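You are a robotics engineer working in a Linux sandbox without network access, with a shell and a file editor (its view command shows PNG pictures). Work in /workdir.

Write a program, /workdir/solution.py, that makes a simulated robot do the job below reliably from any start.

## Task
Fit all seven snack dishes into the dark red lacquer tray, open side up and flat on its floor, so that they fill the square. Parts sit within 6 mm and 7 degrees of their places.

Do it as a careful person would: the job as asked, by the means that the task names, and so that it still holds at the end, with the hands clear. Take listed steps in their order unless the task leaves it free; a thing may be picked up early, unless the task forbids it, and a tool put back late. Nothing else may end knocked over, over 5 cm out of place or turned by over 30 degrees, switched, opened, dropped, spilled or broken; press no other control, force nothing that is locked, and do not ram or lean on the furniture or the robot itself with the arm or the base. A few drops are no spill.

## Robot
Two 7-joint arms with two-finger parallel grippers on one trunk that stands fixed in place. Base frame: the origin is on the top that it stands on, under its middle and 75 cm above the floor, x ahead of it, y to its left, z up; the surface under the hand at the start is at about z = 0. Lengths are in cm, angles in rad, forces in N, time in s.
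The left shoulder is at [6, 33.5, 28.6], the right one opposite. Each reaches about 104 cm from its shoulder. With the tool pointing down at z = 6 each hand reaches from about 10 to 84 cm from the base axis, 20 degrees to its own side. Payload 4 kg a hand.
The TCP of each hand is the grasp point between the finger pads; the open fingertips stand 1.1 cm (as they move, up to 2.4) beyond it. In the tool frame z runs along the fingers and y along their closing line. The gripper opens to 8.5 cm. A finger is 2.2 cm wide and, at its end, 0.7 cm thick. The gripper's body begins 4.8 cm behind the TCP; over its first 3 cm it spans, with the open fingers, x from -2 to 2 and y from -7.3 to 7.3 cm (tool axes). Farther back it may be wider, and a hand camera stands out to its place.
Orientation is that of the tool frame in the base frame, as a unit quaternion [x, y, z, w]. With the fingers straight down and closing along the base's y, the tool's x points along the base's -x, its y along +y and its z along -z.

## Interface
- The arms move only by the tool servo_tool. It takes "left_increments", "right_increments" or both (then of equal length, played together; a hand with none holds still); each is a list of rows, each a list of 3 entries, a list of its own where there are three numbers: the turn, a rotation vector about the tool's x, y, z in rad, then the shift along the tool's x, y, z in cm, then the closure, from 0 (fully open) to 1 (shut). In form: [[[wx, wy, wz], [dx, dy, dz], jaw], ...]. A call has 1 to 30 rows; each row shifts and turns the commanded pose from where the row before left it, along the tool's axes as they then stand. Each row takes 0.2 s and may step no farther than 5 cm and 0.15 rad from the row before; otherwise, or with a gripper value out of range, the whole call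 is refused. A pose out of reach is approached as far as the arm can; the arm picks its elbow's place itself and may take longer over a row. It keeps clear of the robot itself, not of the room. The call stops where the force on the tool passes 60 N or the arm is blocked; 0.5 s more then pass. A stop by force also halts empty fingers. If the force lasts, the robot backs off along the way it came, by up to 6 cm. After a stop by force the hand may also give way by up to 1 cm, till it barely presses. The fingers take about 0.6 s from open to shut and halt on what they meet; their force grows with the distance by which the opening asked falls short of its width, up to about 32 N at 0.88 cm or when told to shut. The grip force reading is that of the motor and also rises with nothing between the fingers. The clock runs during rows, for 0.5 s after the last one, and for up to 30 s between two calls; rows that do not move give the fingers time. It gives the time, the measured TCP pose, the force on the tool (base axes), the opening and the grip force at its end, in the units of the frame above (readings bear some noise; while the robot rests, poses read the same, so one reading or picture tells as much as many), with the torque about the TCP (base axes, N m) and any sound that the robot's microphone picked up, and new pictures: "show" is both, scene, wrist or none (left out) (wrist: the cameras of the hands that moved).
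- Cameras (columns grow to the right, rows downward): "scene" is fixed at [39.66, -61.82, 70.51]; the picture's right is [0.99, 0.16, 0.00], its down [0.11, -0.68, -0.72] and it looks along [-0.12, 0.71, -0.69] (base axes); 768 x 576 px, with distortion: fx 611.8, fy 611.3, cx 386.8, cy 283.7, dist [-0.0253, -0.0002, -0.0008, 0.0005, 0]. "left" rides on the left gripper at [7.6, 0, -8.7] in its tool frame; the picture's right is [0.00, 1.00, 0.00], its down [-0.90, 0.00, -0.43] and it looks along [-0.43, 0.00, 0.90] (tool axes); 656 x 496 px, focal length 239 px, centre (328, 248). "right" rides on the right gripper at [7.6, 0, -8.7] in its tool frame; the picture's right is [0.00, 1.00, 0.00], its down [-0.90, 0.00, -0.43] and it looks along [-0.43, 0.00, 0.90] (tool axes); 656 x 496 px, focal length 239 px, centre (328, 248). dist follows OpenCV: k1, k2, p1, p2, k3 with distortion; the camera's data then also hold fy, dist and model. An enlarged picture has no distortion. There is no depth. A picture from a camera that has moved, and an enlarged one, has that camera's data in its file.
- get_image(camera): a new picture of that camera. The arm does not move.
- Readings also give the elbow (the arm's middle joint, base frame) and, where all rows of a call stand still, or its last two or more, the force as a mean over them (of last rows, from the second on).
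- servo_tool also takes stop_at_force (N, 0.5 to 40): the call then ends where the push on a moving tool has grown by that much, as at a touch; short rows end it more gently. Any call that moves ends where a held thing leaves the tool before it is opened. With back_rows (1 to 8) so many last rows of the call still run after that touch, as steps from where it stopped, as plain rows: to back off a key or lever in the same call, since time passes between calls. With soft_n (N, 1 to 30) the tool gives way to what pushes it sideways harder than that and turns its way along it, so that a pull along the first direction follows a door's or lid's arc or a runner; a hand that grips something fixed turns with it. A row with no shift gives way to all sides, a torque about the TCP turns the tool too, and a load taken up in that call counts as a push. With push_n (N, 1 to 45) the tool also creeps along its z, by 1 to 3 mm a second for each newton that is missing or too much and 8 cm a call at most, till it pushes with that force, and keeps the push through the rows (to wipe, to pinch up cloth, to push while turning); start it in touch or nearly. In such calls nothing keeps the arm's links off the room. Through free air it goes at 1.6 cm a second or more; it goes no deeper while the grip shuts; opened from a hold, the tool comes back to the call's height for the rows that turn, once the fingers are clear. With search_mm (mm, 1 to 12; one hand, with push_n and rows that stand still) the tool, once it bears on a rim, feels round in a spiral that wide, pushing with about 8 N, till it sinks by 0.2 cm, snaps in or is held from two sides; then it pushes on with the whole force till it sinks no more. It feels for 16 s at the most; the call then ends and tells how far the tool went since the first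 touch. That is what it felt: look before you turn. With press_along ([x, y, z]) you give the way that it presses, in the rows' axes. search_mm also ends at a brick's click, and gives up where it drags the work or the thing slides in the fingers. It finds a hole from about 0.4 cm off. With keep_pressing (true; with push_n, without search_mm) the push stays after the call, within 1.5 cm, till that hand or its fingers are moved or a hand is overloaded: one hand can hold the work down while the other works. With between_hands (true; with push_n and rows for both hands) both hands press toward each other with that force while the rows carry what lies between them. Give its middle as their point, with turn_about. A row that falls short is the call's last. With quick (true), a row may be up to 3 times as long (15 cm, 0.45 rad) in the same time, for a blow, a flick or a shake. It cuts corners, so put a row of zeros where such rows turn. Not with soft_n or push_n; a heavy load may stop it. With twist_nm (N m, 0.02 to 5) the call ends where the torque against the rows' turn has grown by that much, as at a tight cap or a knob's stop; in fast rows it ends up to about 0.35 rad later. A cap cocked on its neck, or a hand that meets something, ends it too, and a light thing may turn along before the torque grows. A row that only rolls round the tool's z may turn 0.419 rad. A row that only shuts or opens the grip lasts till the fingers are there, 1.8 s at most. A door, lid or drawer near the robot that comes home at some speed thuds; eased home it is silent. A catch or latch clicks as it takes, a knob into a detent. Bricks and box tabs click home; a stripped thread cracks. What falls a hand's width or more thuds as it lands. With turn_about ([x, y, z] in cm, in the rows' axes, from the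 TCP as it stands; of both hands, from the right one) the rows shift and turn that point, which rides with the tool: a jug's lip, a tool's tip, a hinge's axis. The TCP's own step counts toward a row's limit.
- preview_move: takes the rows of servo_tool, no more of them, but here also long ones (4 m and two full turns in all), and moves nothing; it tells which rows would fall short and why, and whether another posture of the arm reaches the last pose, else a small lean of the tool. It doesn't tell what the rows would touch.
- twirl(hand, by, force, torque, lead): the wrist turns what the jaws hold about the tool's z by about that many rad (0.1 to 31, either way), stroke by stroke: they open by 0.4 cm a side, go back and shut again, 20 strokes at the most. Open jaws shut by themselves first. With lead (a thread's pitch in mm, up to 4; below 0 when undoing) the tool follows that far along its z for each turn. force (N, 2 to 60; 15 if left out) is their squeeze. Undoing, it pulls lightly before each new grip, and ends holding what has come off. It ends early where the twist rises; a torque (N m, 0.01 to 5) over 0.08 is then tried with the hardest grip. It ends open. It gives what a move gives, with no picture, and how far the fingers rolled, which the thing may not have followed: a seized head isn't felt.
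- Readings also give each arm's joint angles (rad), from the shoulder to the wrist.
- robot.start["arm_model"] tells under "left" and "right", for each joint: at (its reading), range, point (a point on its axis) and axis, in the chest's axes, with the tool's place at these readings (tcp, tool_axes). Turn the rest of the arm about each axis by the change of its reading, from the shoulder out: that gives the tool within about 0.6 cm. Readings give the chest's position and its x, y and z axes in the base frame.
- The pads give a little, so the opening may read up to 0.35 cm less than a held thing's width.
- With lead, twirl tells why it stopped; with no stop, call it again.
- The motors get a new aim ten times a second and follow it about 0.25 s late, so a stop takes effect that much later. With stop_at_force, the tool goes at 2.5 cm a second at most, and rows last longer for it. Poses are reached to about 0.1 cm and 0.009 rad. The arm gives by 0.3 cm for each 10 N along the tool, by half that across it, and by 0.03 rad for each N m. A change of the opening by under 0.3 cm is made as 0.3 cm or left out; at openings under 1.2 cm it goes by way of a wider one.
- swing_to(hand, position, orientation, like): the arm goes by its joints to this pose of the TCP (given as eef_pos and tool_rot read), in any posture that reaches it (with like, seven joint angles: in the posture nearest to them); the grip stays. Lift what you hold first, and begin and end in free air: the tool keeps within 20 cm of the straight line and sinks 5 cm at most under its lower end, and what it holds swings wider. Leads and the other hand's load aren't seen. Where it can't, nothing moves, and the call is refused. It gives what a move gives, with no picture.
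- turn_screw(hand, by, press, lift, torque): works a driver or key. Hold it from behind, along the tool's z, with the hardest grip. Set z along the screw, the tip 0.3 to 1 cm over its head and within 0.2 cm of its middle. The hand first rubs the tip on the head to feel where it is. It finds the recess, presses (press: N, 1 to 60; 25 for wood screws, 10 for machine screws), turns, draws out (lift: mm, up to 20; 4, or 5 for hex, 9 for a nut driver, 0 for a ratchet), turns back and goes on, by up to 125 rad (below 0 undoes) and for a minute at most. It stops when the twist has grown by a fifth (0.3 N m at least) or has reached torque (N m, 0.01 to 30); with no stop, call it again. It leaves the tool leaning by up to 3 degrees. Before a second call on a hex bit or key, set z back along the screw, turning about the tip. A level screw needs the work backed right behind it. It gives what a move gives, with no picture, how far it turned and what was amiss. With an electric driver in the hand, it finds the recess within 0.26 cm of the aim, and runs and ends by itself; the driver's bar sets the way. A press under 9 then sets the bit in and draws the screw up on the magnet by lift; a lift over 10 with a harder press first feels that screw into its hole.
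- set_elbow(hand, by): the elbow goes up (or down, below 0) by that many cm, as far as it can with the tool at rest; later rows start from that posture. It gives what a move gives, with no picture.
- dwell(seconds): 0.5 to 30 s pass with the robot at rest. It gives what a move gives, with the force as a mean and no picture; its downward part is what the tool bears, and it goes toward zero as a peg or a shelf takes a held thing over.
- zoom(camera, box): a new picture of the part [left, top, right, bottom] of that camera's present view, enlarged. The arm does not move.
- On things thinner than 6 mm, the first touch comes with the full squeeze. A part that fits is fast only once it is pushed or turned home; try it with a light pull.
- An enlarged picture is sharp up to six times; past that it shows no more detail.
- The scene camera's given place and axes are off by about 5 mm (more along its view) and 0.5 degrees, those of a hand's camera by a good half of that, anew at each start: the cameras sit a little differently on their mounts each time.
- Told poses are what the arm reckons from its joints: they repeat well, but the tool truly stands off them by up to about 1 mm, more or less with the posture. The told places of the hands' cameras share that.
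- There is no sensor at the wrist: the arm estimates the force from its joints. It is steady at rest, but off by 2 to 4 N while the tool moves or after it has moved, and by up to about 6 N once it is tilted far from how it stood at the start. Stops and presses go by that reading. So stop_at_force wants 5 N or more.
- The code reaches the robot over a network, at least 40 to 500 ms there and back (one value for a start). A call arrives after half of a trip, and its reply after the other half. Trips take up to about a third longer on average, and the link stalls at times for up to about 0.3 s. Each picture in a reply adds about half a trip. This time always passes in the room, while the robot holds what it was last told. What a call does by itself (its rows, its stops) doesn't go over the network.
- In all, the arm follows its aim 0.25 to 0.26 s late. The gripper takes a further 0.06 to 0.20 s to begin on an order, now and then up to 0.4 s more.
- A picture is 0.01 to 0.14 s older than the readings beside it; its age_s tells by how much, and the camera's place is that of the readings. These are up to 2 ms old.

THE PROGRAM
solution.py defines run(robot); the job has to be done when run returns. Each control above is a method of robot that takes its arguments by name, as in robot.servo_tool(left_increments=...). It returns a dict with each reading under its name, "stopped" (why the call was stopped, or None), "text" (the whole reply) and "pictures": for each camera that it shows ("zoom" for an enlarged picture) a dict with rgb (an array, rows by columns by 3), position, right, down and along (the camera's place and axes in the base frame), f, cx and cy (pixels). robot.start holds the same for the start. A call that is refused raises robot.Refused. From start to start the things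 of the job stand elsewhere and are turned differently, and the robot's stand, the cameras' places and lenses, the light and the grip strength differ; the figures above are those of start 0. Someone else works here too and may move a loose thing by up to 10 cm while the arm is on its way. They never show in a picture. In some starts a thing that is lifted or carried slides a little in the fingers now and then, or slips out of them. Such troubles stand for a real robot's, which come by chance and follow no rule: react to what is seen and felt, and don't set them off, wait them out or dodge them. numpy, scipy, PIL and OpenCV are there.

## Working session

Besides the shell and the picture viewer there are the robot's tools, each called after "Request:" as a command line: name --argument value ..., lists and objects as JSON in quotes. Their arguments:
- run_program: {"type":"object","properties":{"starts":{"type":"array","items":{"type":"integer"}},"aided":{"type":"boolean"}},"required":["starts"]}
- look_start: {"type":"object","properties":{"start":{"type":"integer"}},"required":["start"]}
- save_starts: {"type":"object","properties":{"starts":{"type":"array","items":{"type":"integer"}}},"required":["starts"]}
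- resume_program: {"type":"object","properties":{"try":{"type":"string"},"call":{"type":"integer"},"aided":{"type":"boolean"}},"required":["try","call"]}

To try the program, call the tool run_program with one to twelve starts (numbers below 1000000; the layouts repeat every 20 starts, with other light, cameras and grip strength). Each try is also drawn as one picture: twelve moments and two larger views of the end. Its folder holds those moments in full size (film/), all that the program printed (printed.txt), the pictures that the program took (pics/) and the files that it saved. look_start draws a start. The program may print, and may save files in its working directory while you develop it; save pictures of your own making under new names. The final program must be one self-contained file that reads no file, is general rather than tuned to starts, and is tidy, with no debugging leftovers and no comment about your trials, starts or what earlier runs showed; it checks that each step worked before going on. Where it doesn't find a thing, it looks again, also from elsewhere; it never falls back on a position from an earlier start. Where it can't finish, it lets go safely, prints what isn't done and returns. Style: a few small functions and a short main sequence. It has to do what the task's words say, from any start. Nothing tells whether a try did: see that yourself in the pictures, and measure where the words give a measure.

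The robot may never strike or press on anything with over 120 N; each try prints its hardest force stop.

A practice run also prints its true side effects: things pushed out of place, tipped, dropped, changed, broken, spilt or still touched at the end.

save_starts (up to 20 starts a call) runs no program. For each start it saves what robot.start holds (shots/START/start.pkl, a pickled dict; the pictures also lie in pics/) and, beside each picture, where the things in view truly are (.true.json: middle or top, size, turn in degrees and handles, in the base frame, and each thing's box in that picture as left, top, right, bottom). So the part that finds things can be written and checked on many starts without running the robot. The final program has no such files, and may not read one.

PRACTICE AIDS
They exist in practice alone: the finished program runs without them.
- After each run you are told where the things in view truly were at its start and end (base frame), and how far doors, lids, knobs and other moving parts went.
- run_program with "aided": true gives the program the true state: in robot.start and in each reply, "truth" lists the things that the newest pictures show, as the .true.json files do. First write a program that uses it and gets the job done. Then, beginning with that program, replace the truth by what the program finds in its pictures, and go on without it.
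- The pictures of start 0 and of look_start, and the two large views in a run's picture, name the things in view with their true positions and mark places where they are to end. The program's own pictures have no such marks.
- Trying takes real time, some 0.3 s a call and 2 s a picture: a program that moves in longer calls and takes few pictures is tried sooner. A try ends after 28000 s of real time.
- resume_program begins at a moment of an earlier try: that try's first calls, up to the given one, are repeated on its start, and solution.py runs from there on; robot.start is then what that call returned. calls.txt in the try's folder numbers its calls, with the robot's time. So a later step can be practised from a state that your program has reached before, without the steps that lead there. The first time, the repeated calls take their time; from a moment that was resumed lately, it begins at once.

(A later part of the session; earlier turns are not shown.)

```bash
cd /workdir; cat src/a_head.py src/b_geom.py src/c_see.py
```

```text
"""Fits the seven tangram snack dishes into the lacquer tray.

Every dish and the tray carry a gold rim. The hand cameras find these rims and fit them to a
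fraction of a millimetre. A dish is pinched by one wall, carried low, lined up with its
neighbours and the tray as seen in one picture, lowered, released and checked.
Lengths are in cm, angles in rad, and poses are 4 x 4 matrices in the base frame.
"""
from collections import Counter, defaultdict, namedtuple
from functools import cached_property, lru_cache
from itertools import product

import cv2
import numpy as np
from numpy.linalg import inv, norm
from scipy.ndimage import gaussian_filter1d
from scipy.optimize import minimize
from scipy.spatial.transform import Rotation

UNIT = 5.2                      # a quarter of the side of the tangram square
DISH_HEIGHT, DISH_FLOOR, DISH_INSET, DISH_WALL, DISH_ROUNDING = 2.8, 0.4, 0.1, 0.31, 0.7
DISH_FLARE = 0.052              # the walls lean outward by this angle
TRAY_FLOOR, TRAY_HEIGHT, TRAY_INNER, TRAY_OUTER = 0.7, 1.8, 10.7, 11.25
LAYOUT = [("large", [(0, 0), (4, 0), (2, 2)]),
          ("large", [(0, 4), (0, 0), (2, 2)]),
          ("medium", [(2, 4), (4, 2), (4, 4)]),
          ("small", [(4, 0), (4, 2), (3, 1)]),
          ("small", [(3, 3), (1, 3), (2, 2)]),
          ("square", [(2, 2), (3, 1), (4, 2), (3, 3)]),
          ("slanted", [(1, 3), (3, 3), (2, 4), (0, 4)])]
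FLOOR_HUES = {"large": -2.0, "medium": 2.55, "small": 1.3, "square": -0.3, "slanted": 0.62}
CLUTTER_HEIGHT = 7.5            # other things on the top are lower than this


# ---------------------------------------------------------------- geometry

def frame(x=0.0, y=0.0, z=0.0, yaw=0.0):
    c, s = np.cos(yaw), np.sin(yaw)
    return np.array([[c, -s, 0, x], [s, c, 0, y], [0, 0, 1, z], [0, 0, 0, 1.0]])


def motion(delta):
    """Pose(s) from six numbers each: a shift and a rotation vector."""
    delta = np.asarray(delta, float)
    pose = np.tile(np.eye(4), delta.shape[:-1] + (1, 1))
    pose[..., :3, :3] = Rotation.from_rotvec(delta[..., 3:]).as_matrix()
    pose[..., :3, 3] = delta[..., :3]
    return pose


def difference(a, b):
    """The six numbers that lead from pose a to pose b, in the axes of a."""
    step = inv(a) @ b
    return np.r_[step[:3, 3], Rotation.from_matrix(step[:3, :3]).as_rotvec()]


def apply(pose, points):
    return points @ np.swapaxes(pose[..., :3, :3], -1, -2) + pose[..., None, :3, 3]


def raised(pose, height):
    return frame(z=height) @ pose


def heading(pose):
    return np.arctan2(-pose[..., 0, 1], pose[..., 1, 1])


def levelled(pose, height):
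    return frame(*pose[:2, 3], height, heading(pose))


def wrap(angle):
    return (angle + np.pi) % (2 * np.pi) - np.pi


def unit(v):
    return v / np.maximum(norm(v, axis=-1, keepdims=True), 1e-9)


def at_height(xy, z):
    return np.concatenate([xy, np.full(xy.shape[:-1] + (1,), float(z))], axis=-1)


class Shape:
    """A convex dish or tray about the middle of its underside, with points along its gold rim."""

    def __init__(self, name, corners, inset=DISH_INSET, rounding=DISH_ROUNDING, height=DISH_HEIGHT,
                 rim_inset=0.257, rim_height=2.675, rim_radius=0.15):
        self.name, self.height, self.rim_radius = name, height, rim_radius
        self.cell = (np.array(corners) - np.mean(corners, axis=0)) * UNIT
        self.along = unit(np.roll(self.cell, -1, axis=0) - self.cell)
        self.out = self.along[:, ::-1] * [1, -1]
        self.reach = (self.cell * self.out).sum(1) - inset
        bisector = self.out + np.roll(self.out, 1, axis=0)
        core = self.cell - (inset + rounding) * bisector / (bisector * self.out).sum(1, keepdims=True)
        rim, tangents, outline, self.sides = [], [], [], []
        for a, b, along, out, before in zip(core, np.roll(core, -1, axis=0), self.along, self.out,
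                                            np.roll(self.out, 1, axis=0)):
            line = np.linspace(a, b, int(np.clip(norm(b - a) / 0.5, 10, 24)))
            rim.append(line + out * (inset + rounding - rim_inset))
            tangents.append(np.tile(along, (len(line), 1)))
            outline.append(a + rounding * unit(np.linspace(before, out, 7)[1:-1]))
            outline.append(line + out * rounding)
            self.sides.append(rim[-1][[0, -1]])
        self.rim = at_height(np.vstack(rim), rim_height)
        self.tangents = at_height(np.vstack(tangents), 0)
        self.outline = at_height(np.vstack(outline), 0)
        *incentre, _ = np.linalg.lstsq(at_height(self.out, 1), self.reach, rcond=None)[0]
        lengths = norm(np.roll(self.cell, -1, axis=0) - self.cell, axis=1)
        self.flower, self.flower_radius = np.r_[incentre, DISH_FLOOR], 0.68 * (lengths @ self.reach / lengths.sum() - 0.71)

    def heights(self, pose):
        """The heights of points round the underside."""
        return apply(pose, self.outline)[:, 2]

    def offset(self, a, b):
        """How far the corners at one pose lie, at most, from those at another."""
        corners = at_height(self.cell, 0)
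        return norm(apply(a, corners)[:, None] - apply(b, corners), axis=-1).min(1).max()

    def distance(self, pose, points):
        """How far points lie outside the side walls (negative inside)."""
        return (apply(inv(pose), points)[..., :2] @ self.out.T - self.reach).max(-1)

    def parting(self, pose, points):
        """How far all the points together lie beyond one of the side walls."""
        return (apply(inv(pose), points)[:, :2] @ self.out.T - self.reach).min(0).max()

    def cut_by(self, pose, points):
        """Whether some of these points lie well below the rim on either side of a wall."""
        gaps = self.distance(pose, points)[apply(inv(pose), points)[:, 2] < self.height - 0.6]
        return gaps.min(initial=0) < -0.9 and gaps.max(initial=0) > 0.5

    def hides(self, pose, points, eye, margin=0.3):
        """Which points, lower than this shape's top, lie behind it as seen from the eye."""
        points, eye = apply(inv(pose), points), apply(inv(pose), eye[None])
        faces = np.vstack([at_height(self.out, 0), [0, 0, 1], [0, 0, -1]])
        room = np.r_[self.reach + margin, self.height, 0] - points @ faces.T
        rate = (eye - points) @ faces.T + 1e-9
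        enter = np.where(rate < 0, room / rate, 0).max(-1)
        leave = np.where(rate > 0, room / rate, 1).min(-1)
        return (enter < leave) & (points[..., 2] < self.height - 0.5)


SHAPES = {name: Shape(name, corners) for name, corners in LAYOUT}
TRAY = Shape("tray", [(0, 0), (4, 0), (4, 4), (0, 4)], 2 * UNIT - TRAY_OUTER, 0.9, TRAY_HEIGHT,
             rim_inset=-0.583, rim_height=TRAY_HEIGHT, rim_radius=0.1)


# ---------------------------------------------------------------- seeing

FLAT = np.array([1.0, 1.0, 0.05, 0.003, 0.003, 0.2])    # leeway of a thing that stands on a surface
STEADY = np.array([0.1, 0.1, 0.05, 0.003, 0.003, 0.02])  # the same, where it was seen a moment ago
ROUGH = np.array([1.0, 1.0, 0.5, 0.01, 0.01, 0.2])      # the same, seen by a camera that is not yet calibrated
LOOSE = np.array([1.0, 1.0, 1.0, 0.2, 0.2, 0.2])        # leeway of a thing that may lie any way
GRIPPER_EDGE = (0.125, 0.155, 0.345, 1.5), (0.06, 0.29, 0.29, 1.07)     # outline of the shut gripper, in rays


class Camera:
    """A hand camera; `error` is its true pose relative to the told one."""

    def __init__(self):
        self.error, self.calibrated = np.eye(4), False


class View:
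    """One picture of a hand camera, taken at this opening of the jaws."""

    def __init__(self, picture, camera, opening):
        self.camera, self.opening, self.told = camera, opening, np.eye(4)
        self.told[:3, :3] = Rotation.from_matrix(
            np.c_[picture["right"], picture["down"], picture["along"]]).as_matrix()
        self.told[:3, 3] = picture["position"]
        self.focal, self.centre = picture["f"], np.array([picture["cx"], picture["cy"]]) - 0.5
        self.rgb = cv2.GaussianBlur(picture["rgb"].astype(np.float32), (0, 0), 0.6)
        red, green, blue = cv2.split(self.rgb)
        light = cv2.GaussianBlur(green, (0, 0), 12)
        self.yellow = (green - blue) / np.sqrt((green + blue + 20) * (light + 20) / 2)
        glare = np.clip((cv2.dilate(red, np.ones((3, 3))) - 243) / 9, 0, 1)
        glint = glare * np.minimum(cv2.morphologyEx(green, cv2.MORPH_TOPHAT, np.ones((11, 11))) / 90, 0.75)
        self.gold = np.maximum(self.yellow, glint)
        ridge = cv2.morphologyEx(cv2.GaussianBlur(self.gold, (0, 0), 0.7), cv2.MORPH_TOPHAT, np.ones((13, 13)))
        self.ridge = cv2.GaussianBlur(cv2.dilate(np.clip(ridge / 0.13 - 0.55, 0, 1), np.ones((3, 3))), (0, 0), 1)

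    @cached_property
    def edges(self):
        return list(gold_edges(self))

    @property
    def pose(self):
        return self.told @ self.camera.error

    @property
    def eye(self):
        return self.pose[:3, 3]

    def rays(self, points):
        local = (points - self.eye) @ self.pose[:3, :3]
        return local[..., :2] / np.maximum(local[..., 2:], 1e-3)

    def pixels(self, points):
        return self.rays(points) * self.focal + self.centre

    def sample(self, image, points, how=cv2.INTER_LINEAR):
        pixels = np.clip(self.pixels(points), -9, 9999).astype(np.float32)
        return cv2.remap(image, pixels, None, how)

    def shows(self, points):
        """Which points lie within the picture and beside or between the fingers."""
        rays = self.rays(points)
        pixels = rays * self.focal + self.centre
        inside = ((pixels > 6) & (pixels < np.array(self.gold.shape[::-1]) - 7)).all(-1)
        side = abs(rays[..., 0]) - self.opening / 22
        return inside & (rays[..., 1] < np.where(side < -0.035, 0.7, np.interp(side, *GRIPPER_EDGE)))

    def ground(self, pixels, height):
        """Where the rays through these pixels meet a level plane."""
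        rays = at_height((pixels - self.centre) / self.focal, 1) @ self.pose[:3, :3].T
        return self.eye + rays * (height - self.eye[2]) / np.minimum(rays[..., 2:], -1e-3)


class Rims:
    """The rim points of one or several things that move as one body."""

    def __init__(self, parts):
        self.parts, self.up = parts, parts[0][1][:3, 2:3]
        self.points = np.vstack([apply(pose, shape.rim) for shape, pose in parts])
        self.tangents = np.vstack([shape.tangents @ pose[:3, :3].T for shape, pose in parts])
        self.radii = np.concatenate([np.full(len(shape.rim), shape.rim_radius) for shape, _ in parts])

    def facing(self, view, poses, points):
        """Which of these rim points lie in the picture and are seen from the open side."""
        return view.shows(points) & ((unit(view.eye - points) @ (poses[..., :3, :3] @ self.up))[..., 0] > 0.12)

    def visible(self, view, pose, others):
        points = apply(pose, self.points)
        seen = self.facing(view, pose, points) & (unit(view.eye - points)[:, 2] > 0.45)
        for shape, place in [(s, pose @ p) for s, p in self.parts if s is not TRAY] + list(others):
            seen &= ~shape.hides(place, points, view.eye)
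        return seen


def trace(view, points, tangents, radii, span):
    """Seeks the gold band across each rim point; gives the way across, its offset and its contrast."""
    across = unit(np.cross(tangents, points - view.eye))
    step = 0.025
    offsets = np.arange(-round(span / step) - 12, round(span / step) + 13) * step
    lines = points[:, None] + offsets[:, None] * across[:, None]
    profile = sum(view.sample(view.gold, lines + shift * tangents[:, None], cv2.INTER_CUBIC)
                  for shift in (-0.18, -0.06, 0.06, 0.18)) / 4
    slope = gaussian_filter1d(profile, 1.5, axis=1, order=1) / step
    middles = np.arange(12, len(offsets) - 12)
    width = np.round(radii / step).astype(int)[:, None]
    rise = np.maximum(np.take_along_axis(slope, middles - width, 1), 0)
    fall = np.maximum(-np.take_along_axis(slope, middles + width, 1), 0)
    band = np.sqrt(rise * fall) + 0.1 * (rise + fall)
    best = (band * (1 - 0.3 * (offsets[middles] / span) ** 2)).argmax(1)
    sharpness = np.minimum(view.focal / norm(points - view.eye, axis=1), 15) / 15
    return across, offsets[middles][best], band[np.arange(len(best)), best] / sharpness


def find_flower(view, shape, pose, span):
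    """Where the middle of the flower on a dish's floor is seen, or None."""
    step, pixel = 0.025, view.pixels(apply(pose, shape.flower[None]))[0]
    if shape is TRAY or pixel.min() < 0 or (pixel > view.gold.shape[::-1]).any():
        return None
    inner, play = round(0.5 * shape.flower_radius / step), round(span / step)
    grid = np.moveaxis(np.mgrid[-inner - play:inner + play + 1, -inner - play:inner + play + 1], 0, -1) * step
    points = apply(pose, at_height(grid, 0) + shape.flower)
    heart = -np.clip(norm(grid[play:-play, play:-play], axis=-1) / shape.flower_radius, 0.22, 0.38)
    match = cv2.matchTemplate(view.sample(view.yellow, points), heart.astype(np.float32), cv2.TM_CCOEFF_NORMED)
    row, column = np.unravel_index(match.argmax(), match.shape)
    return points[inner + row, inner + column] if match.max() > 0.7 else None


def observe(view, rims, pose, others, span):
    """The rim points and flowers that a view shows, each with a plane through the camera that holds it."""
    seen = rims.visible(view, pose, others)
    if not seen.any():
        return np.zeros((0, 3)), np.zeros((0, 3)), 0
    points, tangents = apply(pose, rims.points[seen]), rims.tangents[seen] @ pose[:3, :3].T
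    across, offsets, contrast = trace(view, points, tangents, rims.radii[seen], span)
    planes = np.cross(tangents, points + offsets[:, None] * across - view.eye)[contrast > 0.6]
    points = rims.points[seen][contrast > 0.6]
    for shape, place in rims.parts:
        flower = find_flower(view, shape, pose @ place, span)
        if flower is not None:
            points = np.vstack([points, apply(place, np.tile(shape.flower, (8, 1)))])
            planes = np.vstack([planes, np.tile(np.cross(np.eye(3)[:2], flower - view.eye), (4, 1))])
    return points, unit(planes) @ view.pose[:3, :3], len(points) + (contrast <= 0.6).sum()


def equations(view, pose, points, planes):
    """Distances of rim points from their planes, their spread, and their rates with body and camera."""
    relative = inv(view.pose) @ pose
    in_camera, in_body = apply(relative, points), planes @ relative[:3, :3]
    rates = np.c_[in_body, np.cross(points, in_body), -planes, -np.cross(in_camera, planes)]
    return (in_camera * planes).sum(1), 0.015 + 0.25 * norm(in_camera, axis=1) / view.focal, rates


def fit(views, rims, guess, leeway, others=(), spans=(0.5, 0.25, 0.15), calibrate=False, start=None):
    """Fits a body's pose to the views; gives it with the share of the visible rim that agrees."""
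    camera, pose = views[0].camera, guess if start is None else start
    weights = 1 / np.r_[leeway, [0.5] * 3, [0.01] * 3] ** 2
    free = 12 if calibrate else 6
    for span in spans:
        observations = [observe(view, rims, pose, others, span) for view in views]
        for tolerance in (span / 2, span / 4, 0, 0):
            errors, spread, rates = map(np.concatenate, zip(*(
                equations(view, pose, points, planes) for view, (points, planes, _) in zip(views, observations))))
            trust = 0.25 / spread ** 2 / (1 + (errors / np.maximum(1.5 * spread, tolerance)) ** 2)
            drift = np.r_[difference(guess, pose), difference(np.eye(4), camera.error)]
            matrix = rates.T @ (rates * trust[:, None]) + np.diag(weights)
            step = -np.linalg.solve(matrix[:free, :free], (rates.T @ (errors * trust) + weights * drift)[:free])
            pose = pose @ motion(step[:6])
            if calibrate:
                camera.error = camera.error @ motion(step[6:])
    agree = abs(errors) < 2.5 * spread
    pinned = np.linalg.eigvalsh(rates[agree, :2].T @ rates[agree, :2] + 0.02 * np.diag(weights[:2]))[0] > 1.5
    return pose, pinned * agree.sum() / max(sum(count for _, _, count in observations), 15)


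def promising(views, rims, poses, count):
    """The few poses, well apart, whose rims fall best on gold lines."""
    scores, marks = np.zeros(len(poses)), rims.points[::2]
    for view, start in product(views, range(0, len(poses), 5000)):
        points = apply(poses[start:start + 5000], marks)
        shown = rims.facing(view, poses[start:start + 5000], points)
        scores[start:start + 5000] += np.where(shown, view.sample(view.ridge, points), 0.3).mean(1)
    chosen, points = [], apply(poses, marks[::5])
    while len(chosen) < count and scores.max(initial=0) > 0.4 * len(views):
        best = scores.argmax()
        chosen.append(poses[best])
        scores[norm(points - points[best], axis=2).max(1) < 0.6] = 0
    return chosen


def gold_edges(view):
    """The straight edges of gold lines in a picture, as pairs of pixels."""
    edges = cv2.createLineSegmentDetector().detect(np.clip(view.gold * 170 + 40, 0, 255).astype(np.uint8))[0]
    for pixels in [] if edges is None else edges.reshape(-1, 2, 2):
        line = view.ground(np.linspace(*pixels, 8), DISH_HEIGHT)
        if (1.8 < norm(line[0] - line[-1]) < 25 and unit(view.eye - line[-1])[2] > 0.5
                and view.sample(view.ridge, line[None]).mean() > 0.3):
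            yield pixels


def laid_along(shape, a, b, rolls=(0,)):
    """Poses that lay one side of a shape's rim along the edge from a to b, rolled about it by these angles."""
    run = unit(b - a)
    edge = frame(*(a + b) / 2, np.arctan2(run[1], run[0])) @ motion([0, 0, 0, 0, -np.arcsin(run[2]), 0])
    poses = []
    for (start, end), along in zip(shape.sides, shape.along):
        side = inv(frame(*(start + end) / 2, shape.rim[0, 2], np.arctan2(along[1], along[0])))
        play = (norm(end - start) - norm(b - a)) / 2 + 1.2
        steps = [[shift, -shape.rim_radius, 0, roll, 0, 0] for shift in np.arange(-play, play, 0.3) for roll in rolls]
        poses += list(edge @ motion(steps) @ side) if steps else []
    return poses


def right_colour(view, shape, pose):
    """Whether the floor that shows through the opening has the colour of this shape."""
    opening = at_height(np.mgrid[-12:12:0.3, -12:12:0.3].reshape(2, -1).T, shape.height)
    opening = opening[shape.distance(np.eye(4), opening) < -0.55]
    rays = opening - apply(inv(pose), view.eye[None])
    floor = opening + rays * (DISH_FLOOR - shape.height) / rays[:, 2:]
    floor = apply(pose, floor[shape.distance(np.eye(4), floor) < -0.6])
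    floor = floor[view.shows(floor)]
    if len(floor) < 4:
        return False
    rgb = view.sample(view.rgb, floor[None])[0] + 4
    glaze = rgb[rgb[:, 2] <= np.median(rgb[:, 2])]
    red, yellow = np.median(np.log(glaze[:, :2] / glaze[:, 1:]), axis=0) - [0.04, 0.08]
    return np.hypot(red, yellow) > 0.1 and abs(wrap(np.arctan2(yellow, red) - FLOOR_HUES[shape.name])) < 0.5


def detect(view, shape, level=0.0, leeway=FLAT, others=(), contents=()):
    """The things of this shape that the view shows standing at this height, best first, as (share, pose)."""
    rims, found = Rims([(shape, np.eye(4)), *contents]), []
    poses = [pose for pixels in view.edges for pose in laid_along(shape, *view.ground(pixels[::-1], level + shape.rim[0, 2]))]
    for guess in promising([view], rims, np.reshape(poses, (-1, 4, 4)), 8):
        pose, share = fit([view], rims, guess, leeway, others, spans=(0.7, 0.4, 0.25))
        if shape is TRAY or right_colour(view, shape, pose):
            found.append((share * min(1, 0.5 + 0.6 * rims.visible(view, pose, others).mean()), pose))
    return sorted(found, key=lambda item: -item[0])


def detect_fallen(views, shape, near, others):
    """The best fit, as (share, pose), of a dish that may lie tilted, on its side or on other things near a point."""
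    rims, poses, levels = Rims([(shape, np.eye(4))]), [], np.arange(0.2, 8, 0.6)
    for view in views:
        known = np.vstack([view.pixels(apply(pose, other.rim)) for other, pose in others])
        for pixels in view.edges:
            line = np.linspace(*pixels, 5)
            if (norm(view.ground(line, DISH_HEIGHT) - near, axis=1).min() > 14
                    or norm(line[:, None] - known, axis=2).min(1).max() < 5):
                continue
            for first, last in product(levels, levels):
                a, b = view.ground(pixels[1:], first)[0], view.ground(pixels[:1], last)[0]
                if first == last:
                    poses += laid_along(shape, a, b, np.linspace(-1.65, 1.65, 27))
                elif min(first, last) > 1.9 and abs(first - last) < 0.65 * norm(b - a):
                    poses += laid_along(shape, a, b, np.linspace(-0.7, 0.7, 9))
    poses = np.reshape(poses, (-1, 4, 4))
    lowest = apply(poses, shape.outline[::6])[..., 2].min(1)
    poses = poses[(lowest > -0.7) & (lowest < TRAY_FLOOR + DISH_HEIGHT + 0.7)]
    fits = [fit(views, rims, guess, LOOSE, others, spans=(0.7, 0.5, 0.3, 0.2)) for guess in promising(views, rims, poses, 25)]
    fits = [(share, pose) for pose, share in fits if any(right_colour(view, shape, pose) for view in views)
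            and not any(other.cut_by(place, apply(pose, shape.outline)) for other, place in others)]
    return max(fits, key=lambda item: item[0], default=(0, None))
```

```bash
cd /workdir; cat src/d_room.py src/e_arm.py src/f_plan.py
```

```text
class Room:
    """Where the bare top has been seen. The walls stand at its far and left edges."""

    CELL, ORIGIN = 0.5, np.array([-20.0, -60.0])

    def __init__(self):
        self.posts = np.zeros((0, 3))
        self.grid = at_height(np.moveaxis(np.mgrid[:240, :320], 0, -1) * self.CELL + self.ORIGIN, 0)
        self.seen, self.wood = np.zeros((2, 240, 320))
        self.low = np.zeros((240, 320), bool)
        self.walls, self.space = np.zeros(2), self.seen

    def add(self, view, things=()):
        """Takes in a view; the top under and behind the known things counts as open."""
        shown = view.shows(self.grid) & (unit(view.eye - self.grid)[..., 2] > 0.4)
        rgb = view.sample(cv2.blur(view.rgb, (3, 3)), self.grid) + 4
        tint = np.log(rgb[..., :2] / rgb[..., 1:])
        warmth = tint.sum(-1)
        warm = shown & (tint.min(-1) > 0.03) & (abs(tint[..., 0] - tint[..., 1]) < 0.3)
        if warm.sum() < 500:
            return
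        wood = np.median(tint[warm & (warmth >= np.median(warmth[warm]))], axis=0)
        self.seen += shown
        self.wood += warm & (warmth > 0.66 * wood.sum()) & (norm(tint - wood, axis=-1) < 0.55 * norm(wood))
        for shape, pose in things:
            self.low |= shape.distance(pose, self.grid) < 1.5
        for axis in (0, 1):
            wood, seen = self.wood.sum(1 - axis), self.seen.sum(1 - axis)
            lines = np.flatnonzero((wood > 0.3 * seen) & (wood > 20))
            self.walls[axis] = self.ORIGIN[axis] + self.CELL * lines.max(initial=0)
        blocked = ((self.wood <= 0.15 * self.seen) & (self.seen > 0) & ~self.low).astype(np.uint8)
        blocked = cv2.morphologyEx(blocked, cv2.MORPH_OPEN, cv2.getStructuringElement(cv2.MORPH_ELLIPSE, (11, 11)))
        self.space = cv2.distanceTransform(1 - blocked, cv2.DIST_L2, 5) * self.CELL

    def cells(self, points):
        cells = np.round((points[..., :2] - self.ORIGIN) / self.CELL).astype(int)
        return tuple(np.moveaxis(np.clip(cells, 0, np.array(self.seen.shape) - 1), -1, 0))

    def bare(self, points):
        return (self.wood > 0.3 * self.seen)[self.cells(points)]

    def clearance(self, points, radii=0.0):
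        """Distance of balls from the walls and the robot's posts and, low down, from things on the top."""
        xy = points[..., :2]
        clutter = np.where(points[..., 2] - radii < CLUTTER_HEIGHT, self.space[self.cells(points)], 99)
        posts = (norm(xy[..., None, :] - self.posts[:, :2], axis=-1) - self.posts[:, 2]).min(-1)
        return np.minimum(np.minimum((self.walls - xy).min(-1), posts) - radii, np.maximum(clutter - radii - 1, 0.51))


# ---------------------------------------------------------------- moving

UPPER_ARM, FOREARM, WRIST, FINGERTIP = 42.1, 31.4, 30.95, 2.4
WIDE, AJAR, SHUT = 0.5, 0.79, 1.0    # closures of the jaws: 4.3 cm open, 1.8 cm open, and shut
HAND = np.array([[0, 0, 1.2, 1.8], [0, 3.2, -2.5, 1.6], [0, -3.2, -2.5, 1.6], [0, 4.5, -5.5, 2.2],
                 [0, -4.5, -5.5, 2.2], [8.4, 0, -9.8, 2.7], [-4.5, 0, -11, 3.2], [5, 0, -17, 4.5],
                 [0, 0, -WRIST, 7]])    # balls round the hand: tool x, y, z and radius
DOWN = motion([0, 0, 0, 0, np.pi, 0])
IMPOSSIBLE = 100.0              # a cost from which on a pose or a plan is ruled out


def ramp(value, fine, limit):
    """A cost that is 0 at `fine`, rises to 4 at `limit` and rules out what lies beyond."""
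    part = np.maximum((value - fine) / (limit - fine), 0)
    return np.where(part > 1, IMPOSSIBLE * part, 4 * part ** 2)


class Arm:
    """One arm: what it reaches, and its moves."""

    def __init__(self, robot, hand, room):
        self.robot, self.hand, self.room = robot, hand, room
        self.model, self.chest = robot.start["arm_model"][hand], np.array(robot.start["chest position"])
        self.shoulder = self.chest + self.model["point"][1]
        self.sense = np.sign(self.model["axis"][6][2])
        self.camera, self.jaw = Camera(), AJAR
        self.read(robot.start)
        self.mount = inv(self.pose) @ View(robot.start["pictures"][hand], self.camera, self.opening).told

    def read(self, reply, aim=None):
        """Takes in a reply; `aim` is the pose that was commanded, if the move got there."""
        self.pose = frame(*reply[self.hand + "_eef_pos"])
        self.pose[:3, :3] = Rotation.from_quat(reply[self.hand + "_tool_rot"]).as_matrix()
        self.joints, self.elbow = np.array(reply[self.hand + "_joint angles"]), np.array(reply[self.hand + "_elbow"])
        self.opening = reply[self.hand + "_opening"]
        lag = np.ones(6) if aim is None or reply["stopped"] else difference(aim, self.pose)
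        arrived = norm(lag[:3]) < 0.6 and norm(lag[3:]) < 0.04
        self.aim = aim @ motion(lag / 12) if arrived else self.pose
        return arrived

    def look(self):
        view = View(self.robot.get_image(camera=self.hand)["pictures"][self.hand], self.camera, self.opening)
        self.pose = view.told @ inv(self.mount)
        return view

    def posture(self, tools):
        """With the elbow up: the wrist's distance and bearing, its bend and its roll, and the elbow."""
        line = tools[..., :3, 3] - WRIST * tools[..., :3, 2] - self.shoulder
        distance, way = norm(line, axis=-1, keepdims=True), unit(line)
        cosine = np.clip((UPPER_ARM ** 2 + distance ** 2 - FOREARM ** 2) / (2 * UPPER_ARM * distance), -1, 1)
        upper = UPPER_ARM * (way * cosine + unit([0, 0, 1] - way * way[..., 2:]) * np.sqrt(1 - cosine ** 2))
        x, y, z = np.einsum("...i,...ij->j...", unit(line - upper), tools[..., :3, :3])
        return (distance[..., 0], np.arctan2(way[..., 1], way[..., 0]), np.arccos(np.clip(z, -1, 1)),
                np.arctan2(y, x), self.shoulder + upper)

    def twist(self, tools):
        """How far the wrist has to roll to come to these tool poses."""
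        return abs(self.posture(tools)[3] - self.sense * self.joints[6])

    def strain(self, tools):
        """The cost of tool poses: near the ends of the joints, or near something in the room."""
        distance, _, bend, roll, elbow = self.posture(tools)
        balls = apply(tools, HAND[:, :3])
        room, height = self.room.clearance(balls, HAND[:, 3]).min(-1), (balls[..., 1:, 2] - HAND[1:, 3]).min(-1)
        return (ramp(distance, 29, 25.2) + ramp(distance, 67, 72.5) + ramp(abs(roll), 2.4, 2.95)
                + ramp(bend, 0.5, 0.15) + ramp(bend, 1.7, 2.0) + ramp(room, 4, 0.5) + ramp(height, 3.8, 2)
                + ramp(self.room.walls[1] - elbow[..., 1], 10.3, 8.4))

    def route(self, start, goal, load=None, below=()):
        """The cheapest of some bowed ways between two tool poses, as (cost, poses).

        `load` is the shape in the hand with its pose there; passing over things `below` costs extra.
        """
        _, bearings, _, rolls, _ = self.posture(np.array([start, goal]))
        roll = self.sense * self.joints[6] if start is self.aim else rolls[0]
        rough = rolls[1] - roll + bearings[1] - bearings[0]
        turn = rough + wrap(heading(goal) - heading(start) - rough)
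        pivot = frame(*load[1][:3, 3]) if load else np.eye(4)
        first, last = start @ pivot, goal @ pivot
        lean = Rotation.from_matrix((inv(first) @ frame(yaw=-turn) @ last)[:3, :3]).as_rotvec()
        time = np.linspace(0, 1, 41)[:, None]
        bows = [np.zeros(3)] + [size * frame(yaw=k * np.pi / 4)[:3, 0] for size in (5, 11) for k in range(8)]
        ways, extra = [], []
        for begin, end in [(0, 1), (0.3, 1), (0, 0.7), (0.6, 1), (0, 0.4), (0.3, 0.7)]:
            part = np.clip((time - begin) / (end - begin), 0, 1)
            turned = motion(part * [0, 0, 0, 0, 0, turn]) @ first @ motion(part * np.r_[0, 0, 0, lean])
            for bow in bows:
                turned[:, :3, 3] = first[:3, 3] + time * (last - first)[:3, 3] + np.sin(np.pi * time) * bow
                ways.append(turned @ inv(pivot))
                extra.append(0.05 * norm(bow) + 0.2 * (1 - end + begin))
        ways = np.array(ways)
        costs = self.strain(ways)
        if load:
            outline = apply(ways @ load[1], load[0].outline[::4])
            costs += ramp(self.room.clearance(outline).min(-1), 1.5, -1)
            for shape, pose in below:
                costs += 3 * (shape.distance(pose, outline) < 0).mean(-1)
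        costs = costs[:, 1:-1].mean(1) + extra
        return costs.min(), ways[costs.argmin()]

    def rows(self, way, pace):
        """Poses along a way that lie no more than a row apart."""
        steps = np.array([difference(a, b) for a, b in zip(way[:-1], way[1:])])
        lengths = np.maximum(norm(steps[:, :3], axis=1) / pace, norm(steps[:, 3:], axis=1) / 0.135) + 1e-9
        marks = np.r_[0, np.cumsum(lengths)]
        places = np.interp(np.linspace(0, marks[-1], int(np.ceil(marks[-1])) + 1)[1:], marks, np.arange(len(way)))
        whole = np.minimum(places.astype(int), len(steps) - 1)
        return [way[i] @ motion(steps[i] * (place - i)) for i, place in zip(whole, places)]

    def servo(self, poses, **options):
        steps = [difference(a, b) for a, b in zip([self.aim] + poses, poses)]
        rows = [[step[3:].tolist(), step[:3].tolist(), self.jaw] for step in steps]
        return self.read(self.robot.servo_tool(**{self.hand + "_increments": rows}, **options), poses[-1])

    def move(self, goal, pace=2.0, **options):
        """A short straight move; tells whether it got there."""
        return self.servo(self.rows([self.aim, goal], pace)[:29] + [goal], **options)

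    def feel(self, goal, force):
        """A slow straight move that ends at a touch; tells whether it got there."""
        start = self.aim
        if self.move(goal, pace=0.35, stop_at_force=force):
            return True
        way = difference(start, goal)
        reached = start @ motion(way * (difference(start, self.pose)[:3] @ way[:3]) / (way[:3] @ way[:3]))
        if norm((reached - self.pose)[:3, 3]) < 0.2:
            self.aim = reached
        return False

    def travel(self, goal, load=None, below=()):
        """A long move through free air, with the elbow kept up; tells whether it got there."""
        poses = self.rows(self.route(self.aim, goal, load, below)[1], 3.0 if load else 4.0) + [goal]
        while poses:
            elbows = self.posture(np.array([self.pose] + poses[:15]))[4][:, 1]
            elbows += max(self.elbow[1] - elbows[0], 0) + 0.5 * np.arange(len(elbows))     # the elbow drifts
            count = max(np.cumprod(elbows[1:] < self.room.walls[1] - 9.5).sum(), 2)
            if not self.servo(poses[:count]):
                return False
            poses = poses[count:]
            stray = self.elbow - self.posture(self.pose)[4]
            if norm(stray) > 5 or stray[1] > max(0.6, 0.5 * (self.room.walls[1] - self.elbow[1] - 10)):
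                self.raise_elbow()
        return True

    def raise_elbow(self):
        _, bearing, _, roll, _ = self.posture(self.pose)
        like = self.joints * [0, 1, 0, 1, 0, 1, 0]
        like[0] = self.sense * bearing
        like[6] = np.clip(self.joints[6] + wrap(self.sense * roll - self.joints[6]), -3, 3)
        LOG('raise elbow', self.elbow, self.posture(self.pose)[4], self.joints, like)
        self.swing(self.aim, like)

    def swing(self, goal, like):
        try:
            return self.read(self.robot.swing_to(
                hand=self.hand, position=goal[:3, 3].tolist(), like=[float(angle) for angle in like],
                orientation=Rotation.from_matrix(goal[:3, :3]).as_quat().tolist()), goal)
        except self.robot.Refused:
            return False

    def take_posture(self, joints):
        pose = frame(*self.model["tcp"])
        pose[:3, :3] = np.transpose(self.model["tool_axes"])
        for axis, point, angle in list(zip(self.model["axis"], self.model["point"], joints - self.model["at"]))[::-1]:
            pose = motion(np.r_[point, angle * np.array(axis)]) @ frame(*-np.array(point)) @ pose
        return self.swing(frame(*self.chest) @ pose, joints)

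    def set_jaw(self, closure):
        self.jaw = closure
        self.servo([self.aim])

    def holding(self):
        return self.jaw == SHUT and 0.18 < self.opening < 0.7

    def rise(self, height):
        if self.aim[2, 3] < height:
            self.move(raised(self.aim, height - self.aim[2, 3]))

    def ready(self):
        """Holds the hand high over the top, fingers down."""
        return self.take_posture(np.array([0.45, 0.1, 0, 1.75, 0, 1.29, np.clip(self.joints[6], -2.6, 2.6)]))

    def park(self):
        """Raises the arm out of the other one's way."""
        self.ready()
        return self.take_posture(np.array([0.12, -0.25, 0, 1.45, 0, 0.95, self.joints[6]]))


# ---------------------------------------------------------------- planning

GRIP_DEPTHS = 1.9, 1.4          # of the fingertips under the dish's rim; the second stays above the tray's rim
HOVER, CARRY = 6.5, 4.7         # height of the hand over its grip on arrival; of a carried dish over the top
SPREAD = 1.018                  # shares out the tray's play among the gaps
FINGERS = np.array([[x, y, z] for x in (-1.1, 0, 1.1) for y in (-1.75, -0.9, 0.9, 1.75) for z in (1.2, FINGERTIP)])

Step = namedtuple("Step", "dish arm grip slot seat cost")


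def seats_of(name, corners):
    """The poses in the tray that put a shape on these corners; more than one if it is symmetric."""
    shape, corners = SHAPES[name], (np.array(corners) - 2) * UNIT
    middle, seats = corners.mean(0), []
    for start in range(len(corners)):
        turned = np.roll(corners, -start, axis=0) - middle
        yaw = np.arctan2(*(turned[1] - turned[0])[::-1]) - np.arctan2(*shape.along[0][::-1])
        if np.allclose(apply(frame(yaw=yaw), at_height(shape.cell, 0))[:, :2], turned):
            seats.append(frame(*middle * SPREAD, TRAY_FLOOR, yaw))
    return seats


def grips_of(shape):
    """The ways to pinch a wall, as tool poses on the dish, and how awkward each is."""
    grips, costs = [], []
    for along, out, reach in zip(shape.along, shape.out, shape.reach):
        for depth, shift, flip, tilt in product(GRIP_DEPTHS, (0, -1.5, 1.5, -3, 3), (0, np.pi), (0, -0.2, 0.2, -0.38, 0.38)):
            rim = frame(*out * (reach - DISH_WALL / 2), DISH_HEIGHT, np.arctan2(*along[::-1]))
            tip = rim @ motion([shift, 0, 0, DISH_FLARE, 0, 0]) @ frame(z=0.8 * abs(tilt) - depth, yaw=flip)
            grip = tip @ DOWN @ motion([0, 0, 0, 0, tilt, 0]) @ frame(z=-FINGERTIP)
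            inner = apply(grip, FINGERS)
            if shape.distance(np.eye(4), inner[inner[:, :2] @ out < reach]).max() < -DISH_WALL - 0.4:
                grips.append(grip)
                costs.append(0.3 * reach + 0.5 * abs(shift) + 8 * abs(tilt) + 0.8 * (GRIP_DEPTHS[0] - depth))
    return np.array(grips), np.array(costs)


GRIPS = {shape: grips_of(shape) for shape in SHAPES.values()}
SLOTS = [(SHAPES[name], seats_of(name, corners)) for name, corners in LAYOUT]


def grips_across(shape, pose):
    """Tool poses that take a dish on its side from above, between its underside and its rim."""
    outline, across = apply(pose @ frame(z=DISH_HEIGHT / 2), shape.outline), pose[:3, 2]
    tool, down = frame(*outline[outline[:, 2] > outline[:, 2].max() - 0.5].mean(0)), unit(across * across[2] - [0, 0, 1])
    tool[:3, :3] = np.c_[np.cross(across, down), across, down]
    return np.array([tool @ frame(z=1.6, yaw=flip) @ motion([0, 0, 0, 0, tilt, 0]) @ frame(z=-FINGERTIP)
                     for tilt in (0, -0.3, 0.3) for flip in (0, np.pi)])


def reach_costs(arm, shape, pose):
    """What it costs an arm to come to each grip on a dish at this pose."""
    tools = pose @ GRIPS[shape][0]
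    lean = np.arccos(np.clip(-tools[:, 2, 2], -1, 1))
    return np.maximum(arm.strain(tools), arm.strain(raised(tools, HOVER))) + ramp(lean, 0.4, 0.9)


def finger_costs(shape, pose, things):
    """How near the fingers come to other things at each grip on a dish at this pose."""
    fingers = apply(pose @ GRIPS[shape][0], FINGERS)
    costs = ramp(fingers[..., 2].min(-1), 0.6, 0.2)
    for other, place in things:
        gap = other.distance(place, fingers)
        if other is TRAY:
            gap = abs(gap + 0.25) - 0.25
        lower = apply(inv(place), fingers)[..., 2] < other.height + 0.1
        costs += ramp(np.where(lower, gap, 9).min(-1), 0.7, 0.15)
    return costs


@lru_cache(maxsize=None)
def hindrance(slot, index):
    """For a seat, the finger costs of its grips: a row for each other dish in the tray, and one for the tray."""
    shape, seats = SLOTS[slot]
    things = [(other, places[0]) for other, places in SLOTS] + [(TRAY, np.eye(4))]
    return np.array([finger_costs(shape, seats[index], [thing]) for thing in things])


def plan(arms, active, tray, placed, picks, urgent=frozenset()):
    """The cheapest order in which to fill the free slots, the urgent dishes first, as (cost, steps).

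    `picks` gives, for each loose dish and arm, the costs of the grips where the dish lies now.
    """
    choices = []
    for slot, (shape, seats) in enumerate(SLOTS):
        dishes = [dish for dish in picks if dish.shape is shape and slot not in placed]
        for (index, seat), arm in product(enumerate(seats), arms if dishes else ()):
            costs = reach_costs(arm, shape, tray @ seat)
            choices += [(dish, slot, index, arm, costs + picks[dish][arm]) for dish in dishes]

    @lru_cache(maxsize=None)
    def finish(dishes, filled, last_arm):
        best = (np.inf if dishes else 0.0, ())
        for dish, slot, index, arm, costs in choices:
            if dish in (dishes & urgent or dishes) and slot not in filled:
                costs = costs + hindrance(slot, index)[[*filled, -1]].sum(0)
                rest, steps = finish(dishes - {dish}, filled | {slot}, arm)
                total = min(costs.min(), IMPOSSIBLE) + rest + 0.5 * (arm is not last_arm)
                if total < best[0]:
                    best = total, (Step(dish, arm, costs.argmin(), slot, SLOTS[slot][1][index], costs.min()), *steps)
        return best

    return finish(frozenset(picks), frozenset(placed), active)


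def gap_between(shape, pose, other, place):
    """The distance between two dishes' walls, seen from above (negative if they overlap)."""
    return max(other.parting(place, apply(pose, shape.outline)), shape.parting(pose, apply(place, other.outline)))


def best_seat(shape, seat, neighbours):
    """The pose near a seat that keeps a dish farthest from its neighbours and the tray's walls."""
    def crowding(step):
        pose = seat @ frame(step[0], step[1], 0, step[2] / 6)
        gaps = [gap_between(shape, pose, *neighbour) for neighbour in neighbours]
        gaps += list(TRAY_INNER - np.r_[apply(pose, shape.outline).max(0)[:2], -apply(pose, shape.outline).min(0)[:2]])
        stray = max(norm(pose[:2, 3] - seat[:2, 3] / SPREAD) - 0.2, 0)
        return np.log(np.exp(-np.array(gaps) / 0.06).sum()) + 8 * step @ step + 150 * stray ** 2
    step = minimize(crowding, np.zeros(3), method="Powell", options={"xtol": 0.01, "ftol": 0.01}).x
    return seat @ frame(step[0], step[1], 0, step[2] / 6)


def viewpoints(point, height, aside=0):
    """Tool poses, all round, from which the hand camera looks down on a point."""
    return np.array([frame(*point[:2], height, yaw) @ DOWN @ frame(-2, aside) for yaw in np.arange(12) * np.pi / 6])


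def vantages(arm, point, count, aside):
    """A few tool poses, a quarter turn apart, that are easy to take and look down on or near a point."""
    offsets = np.array(list(product((0, -4, 4, -8, 8), repeat=2)))
    poses = np.array([viewpoints(point[:2] + offset, 16, aside) for offset in offsets])
    costs = arm.strain(poses) + 0.05 * (offsets ** 2).sum(1, keepdims=True)
    poses, costs = poses[costs.argmin(0), np.arange(12)], costs.min(0)
    runs = (np.arange(12)[:, None] + 3 * np.arange(count)) % 12
    run = runs[(costs[runs].sum(1) + 0.3 * arm.twist(poses)[runs].min(1)).argmin()]
    run = run[costs[run] <= max(costs[run].min(), IMPOSSIBLE)]
    run = run[np.argsort(arm.posture(poses[run])[3])]
    return poses[run if arm.twist(poses[run[0]]) < arm.twist(poses[run[-1]]) else run[::-1]]
```

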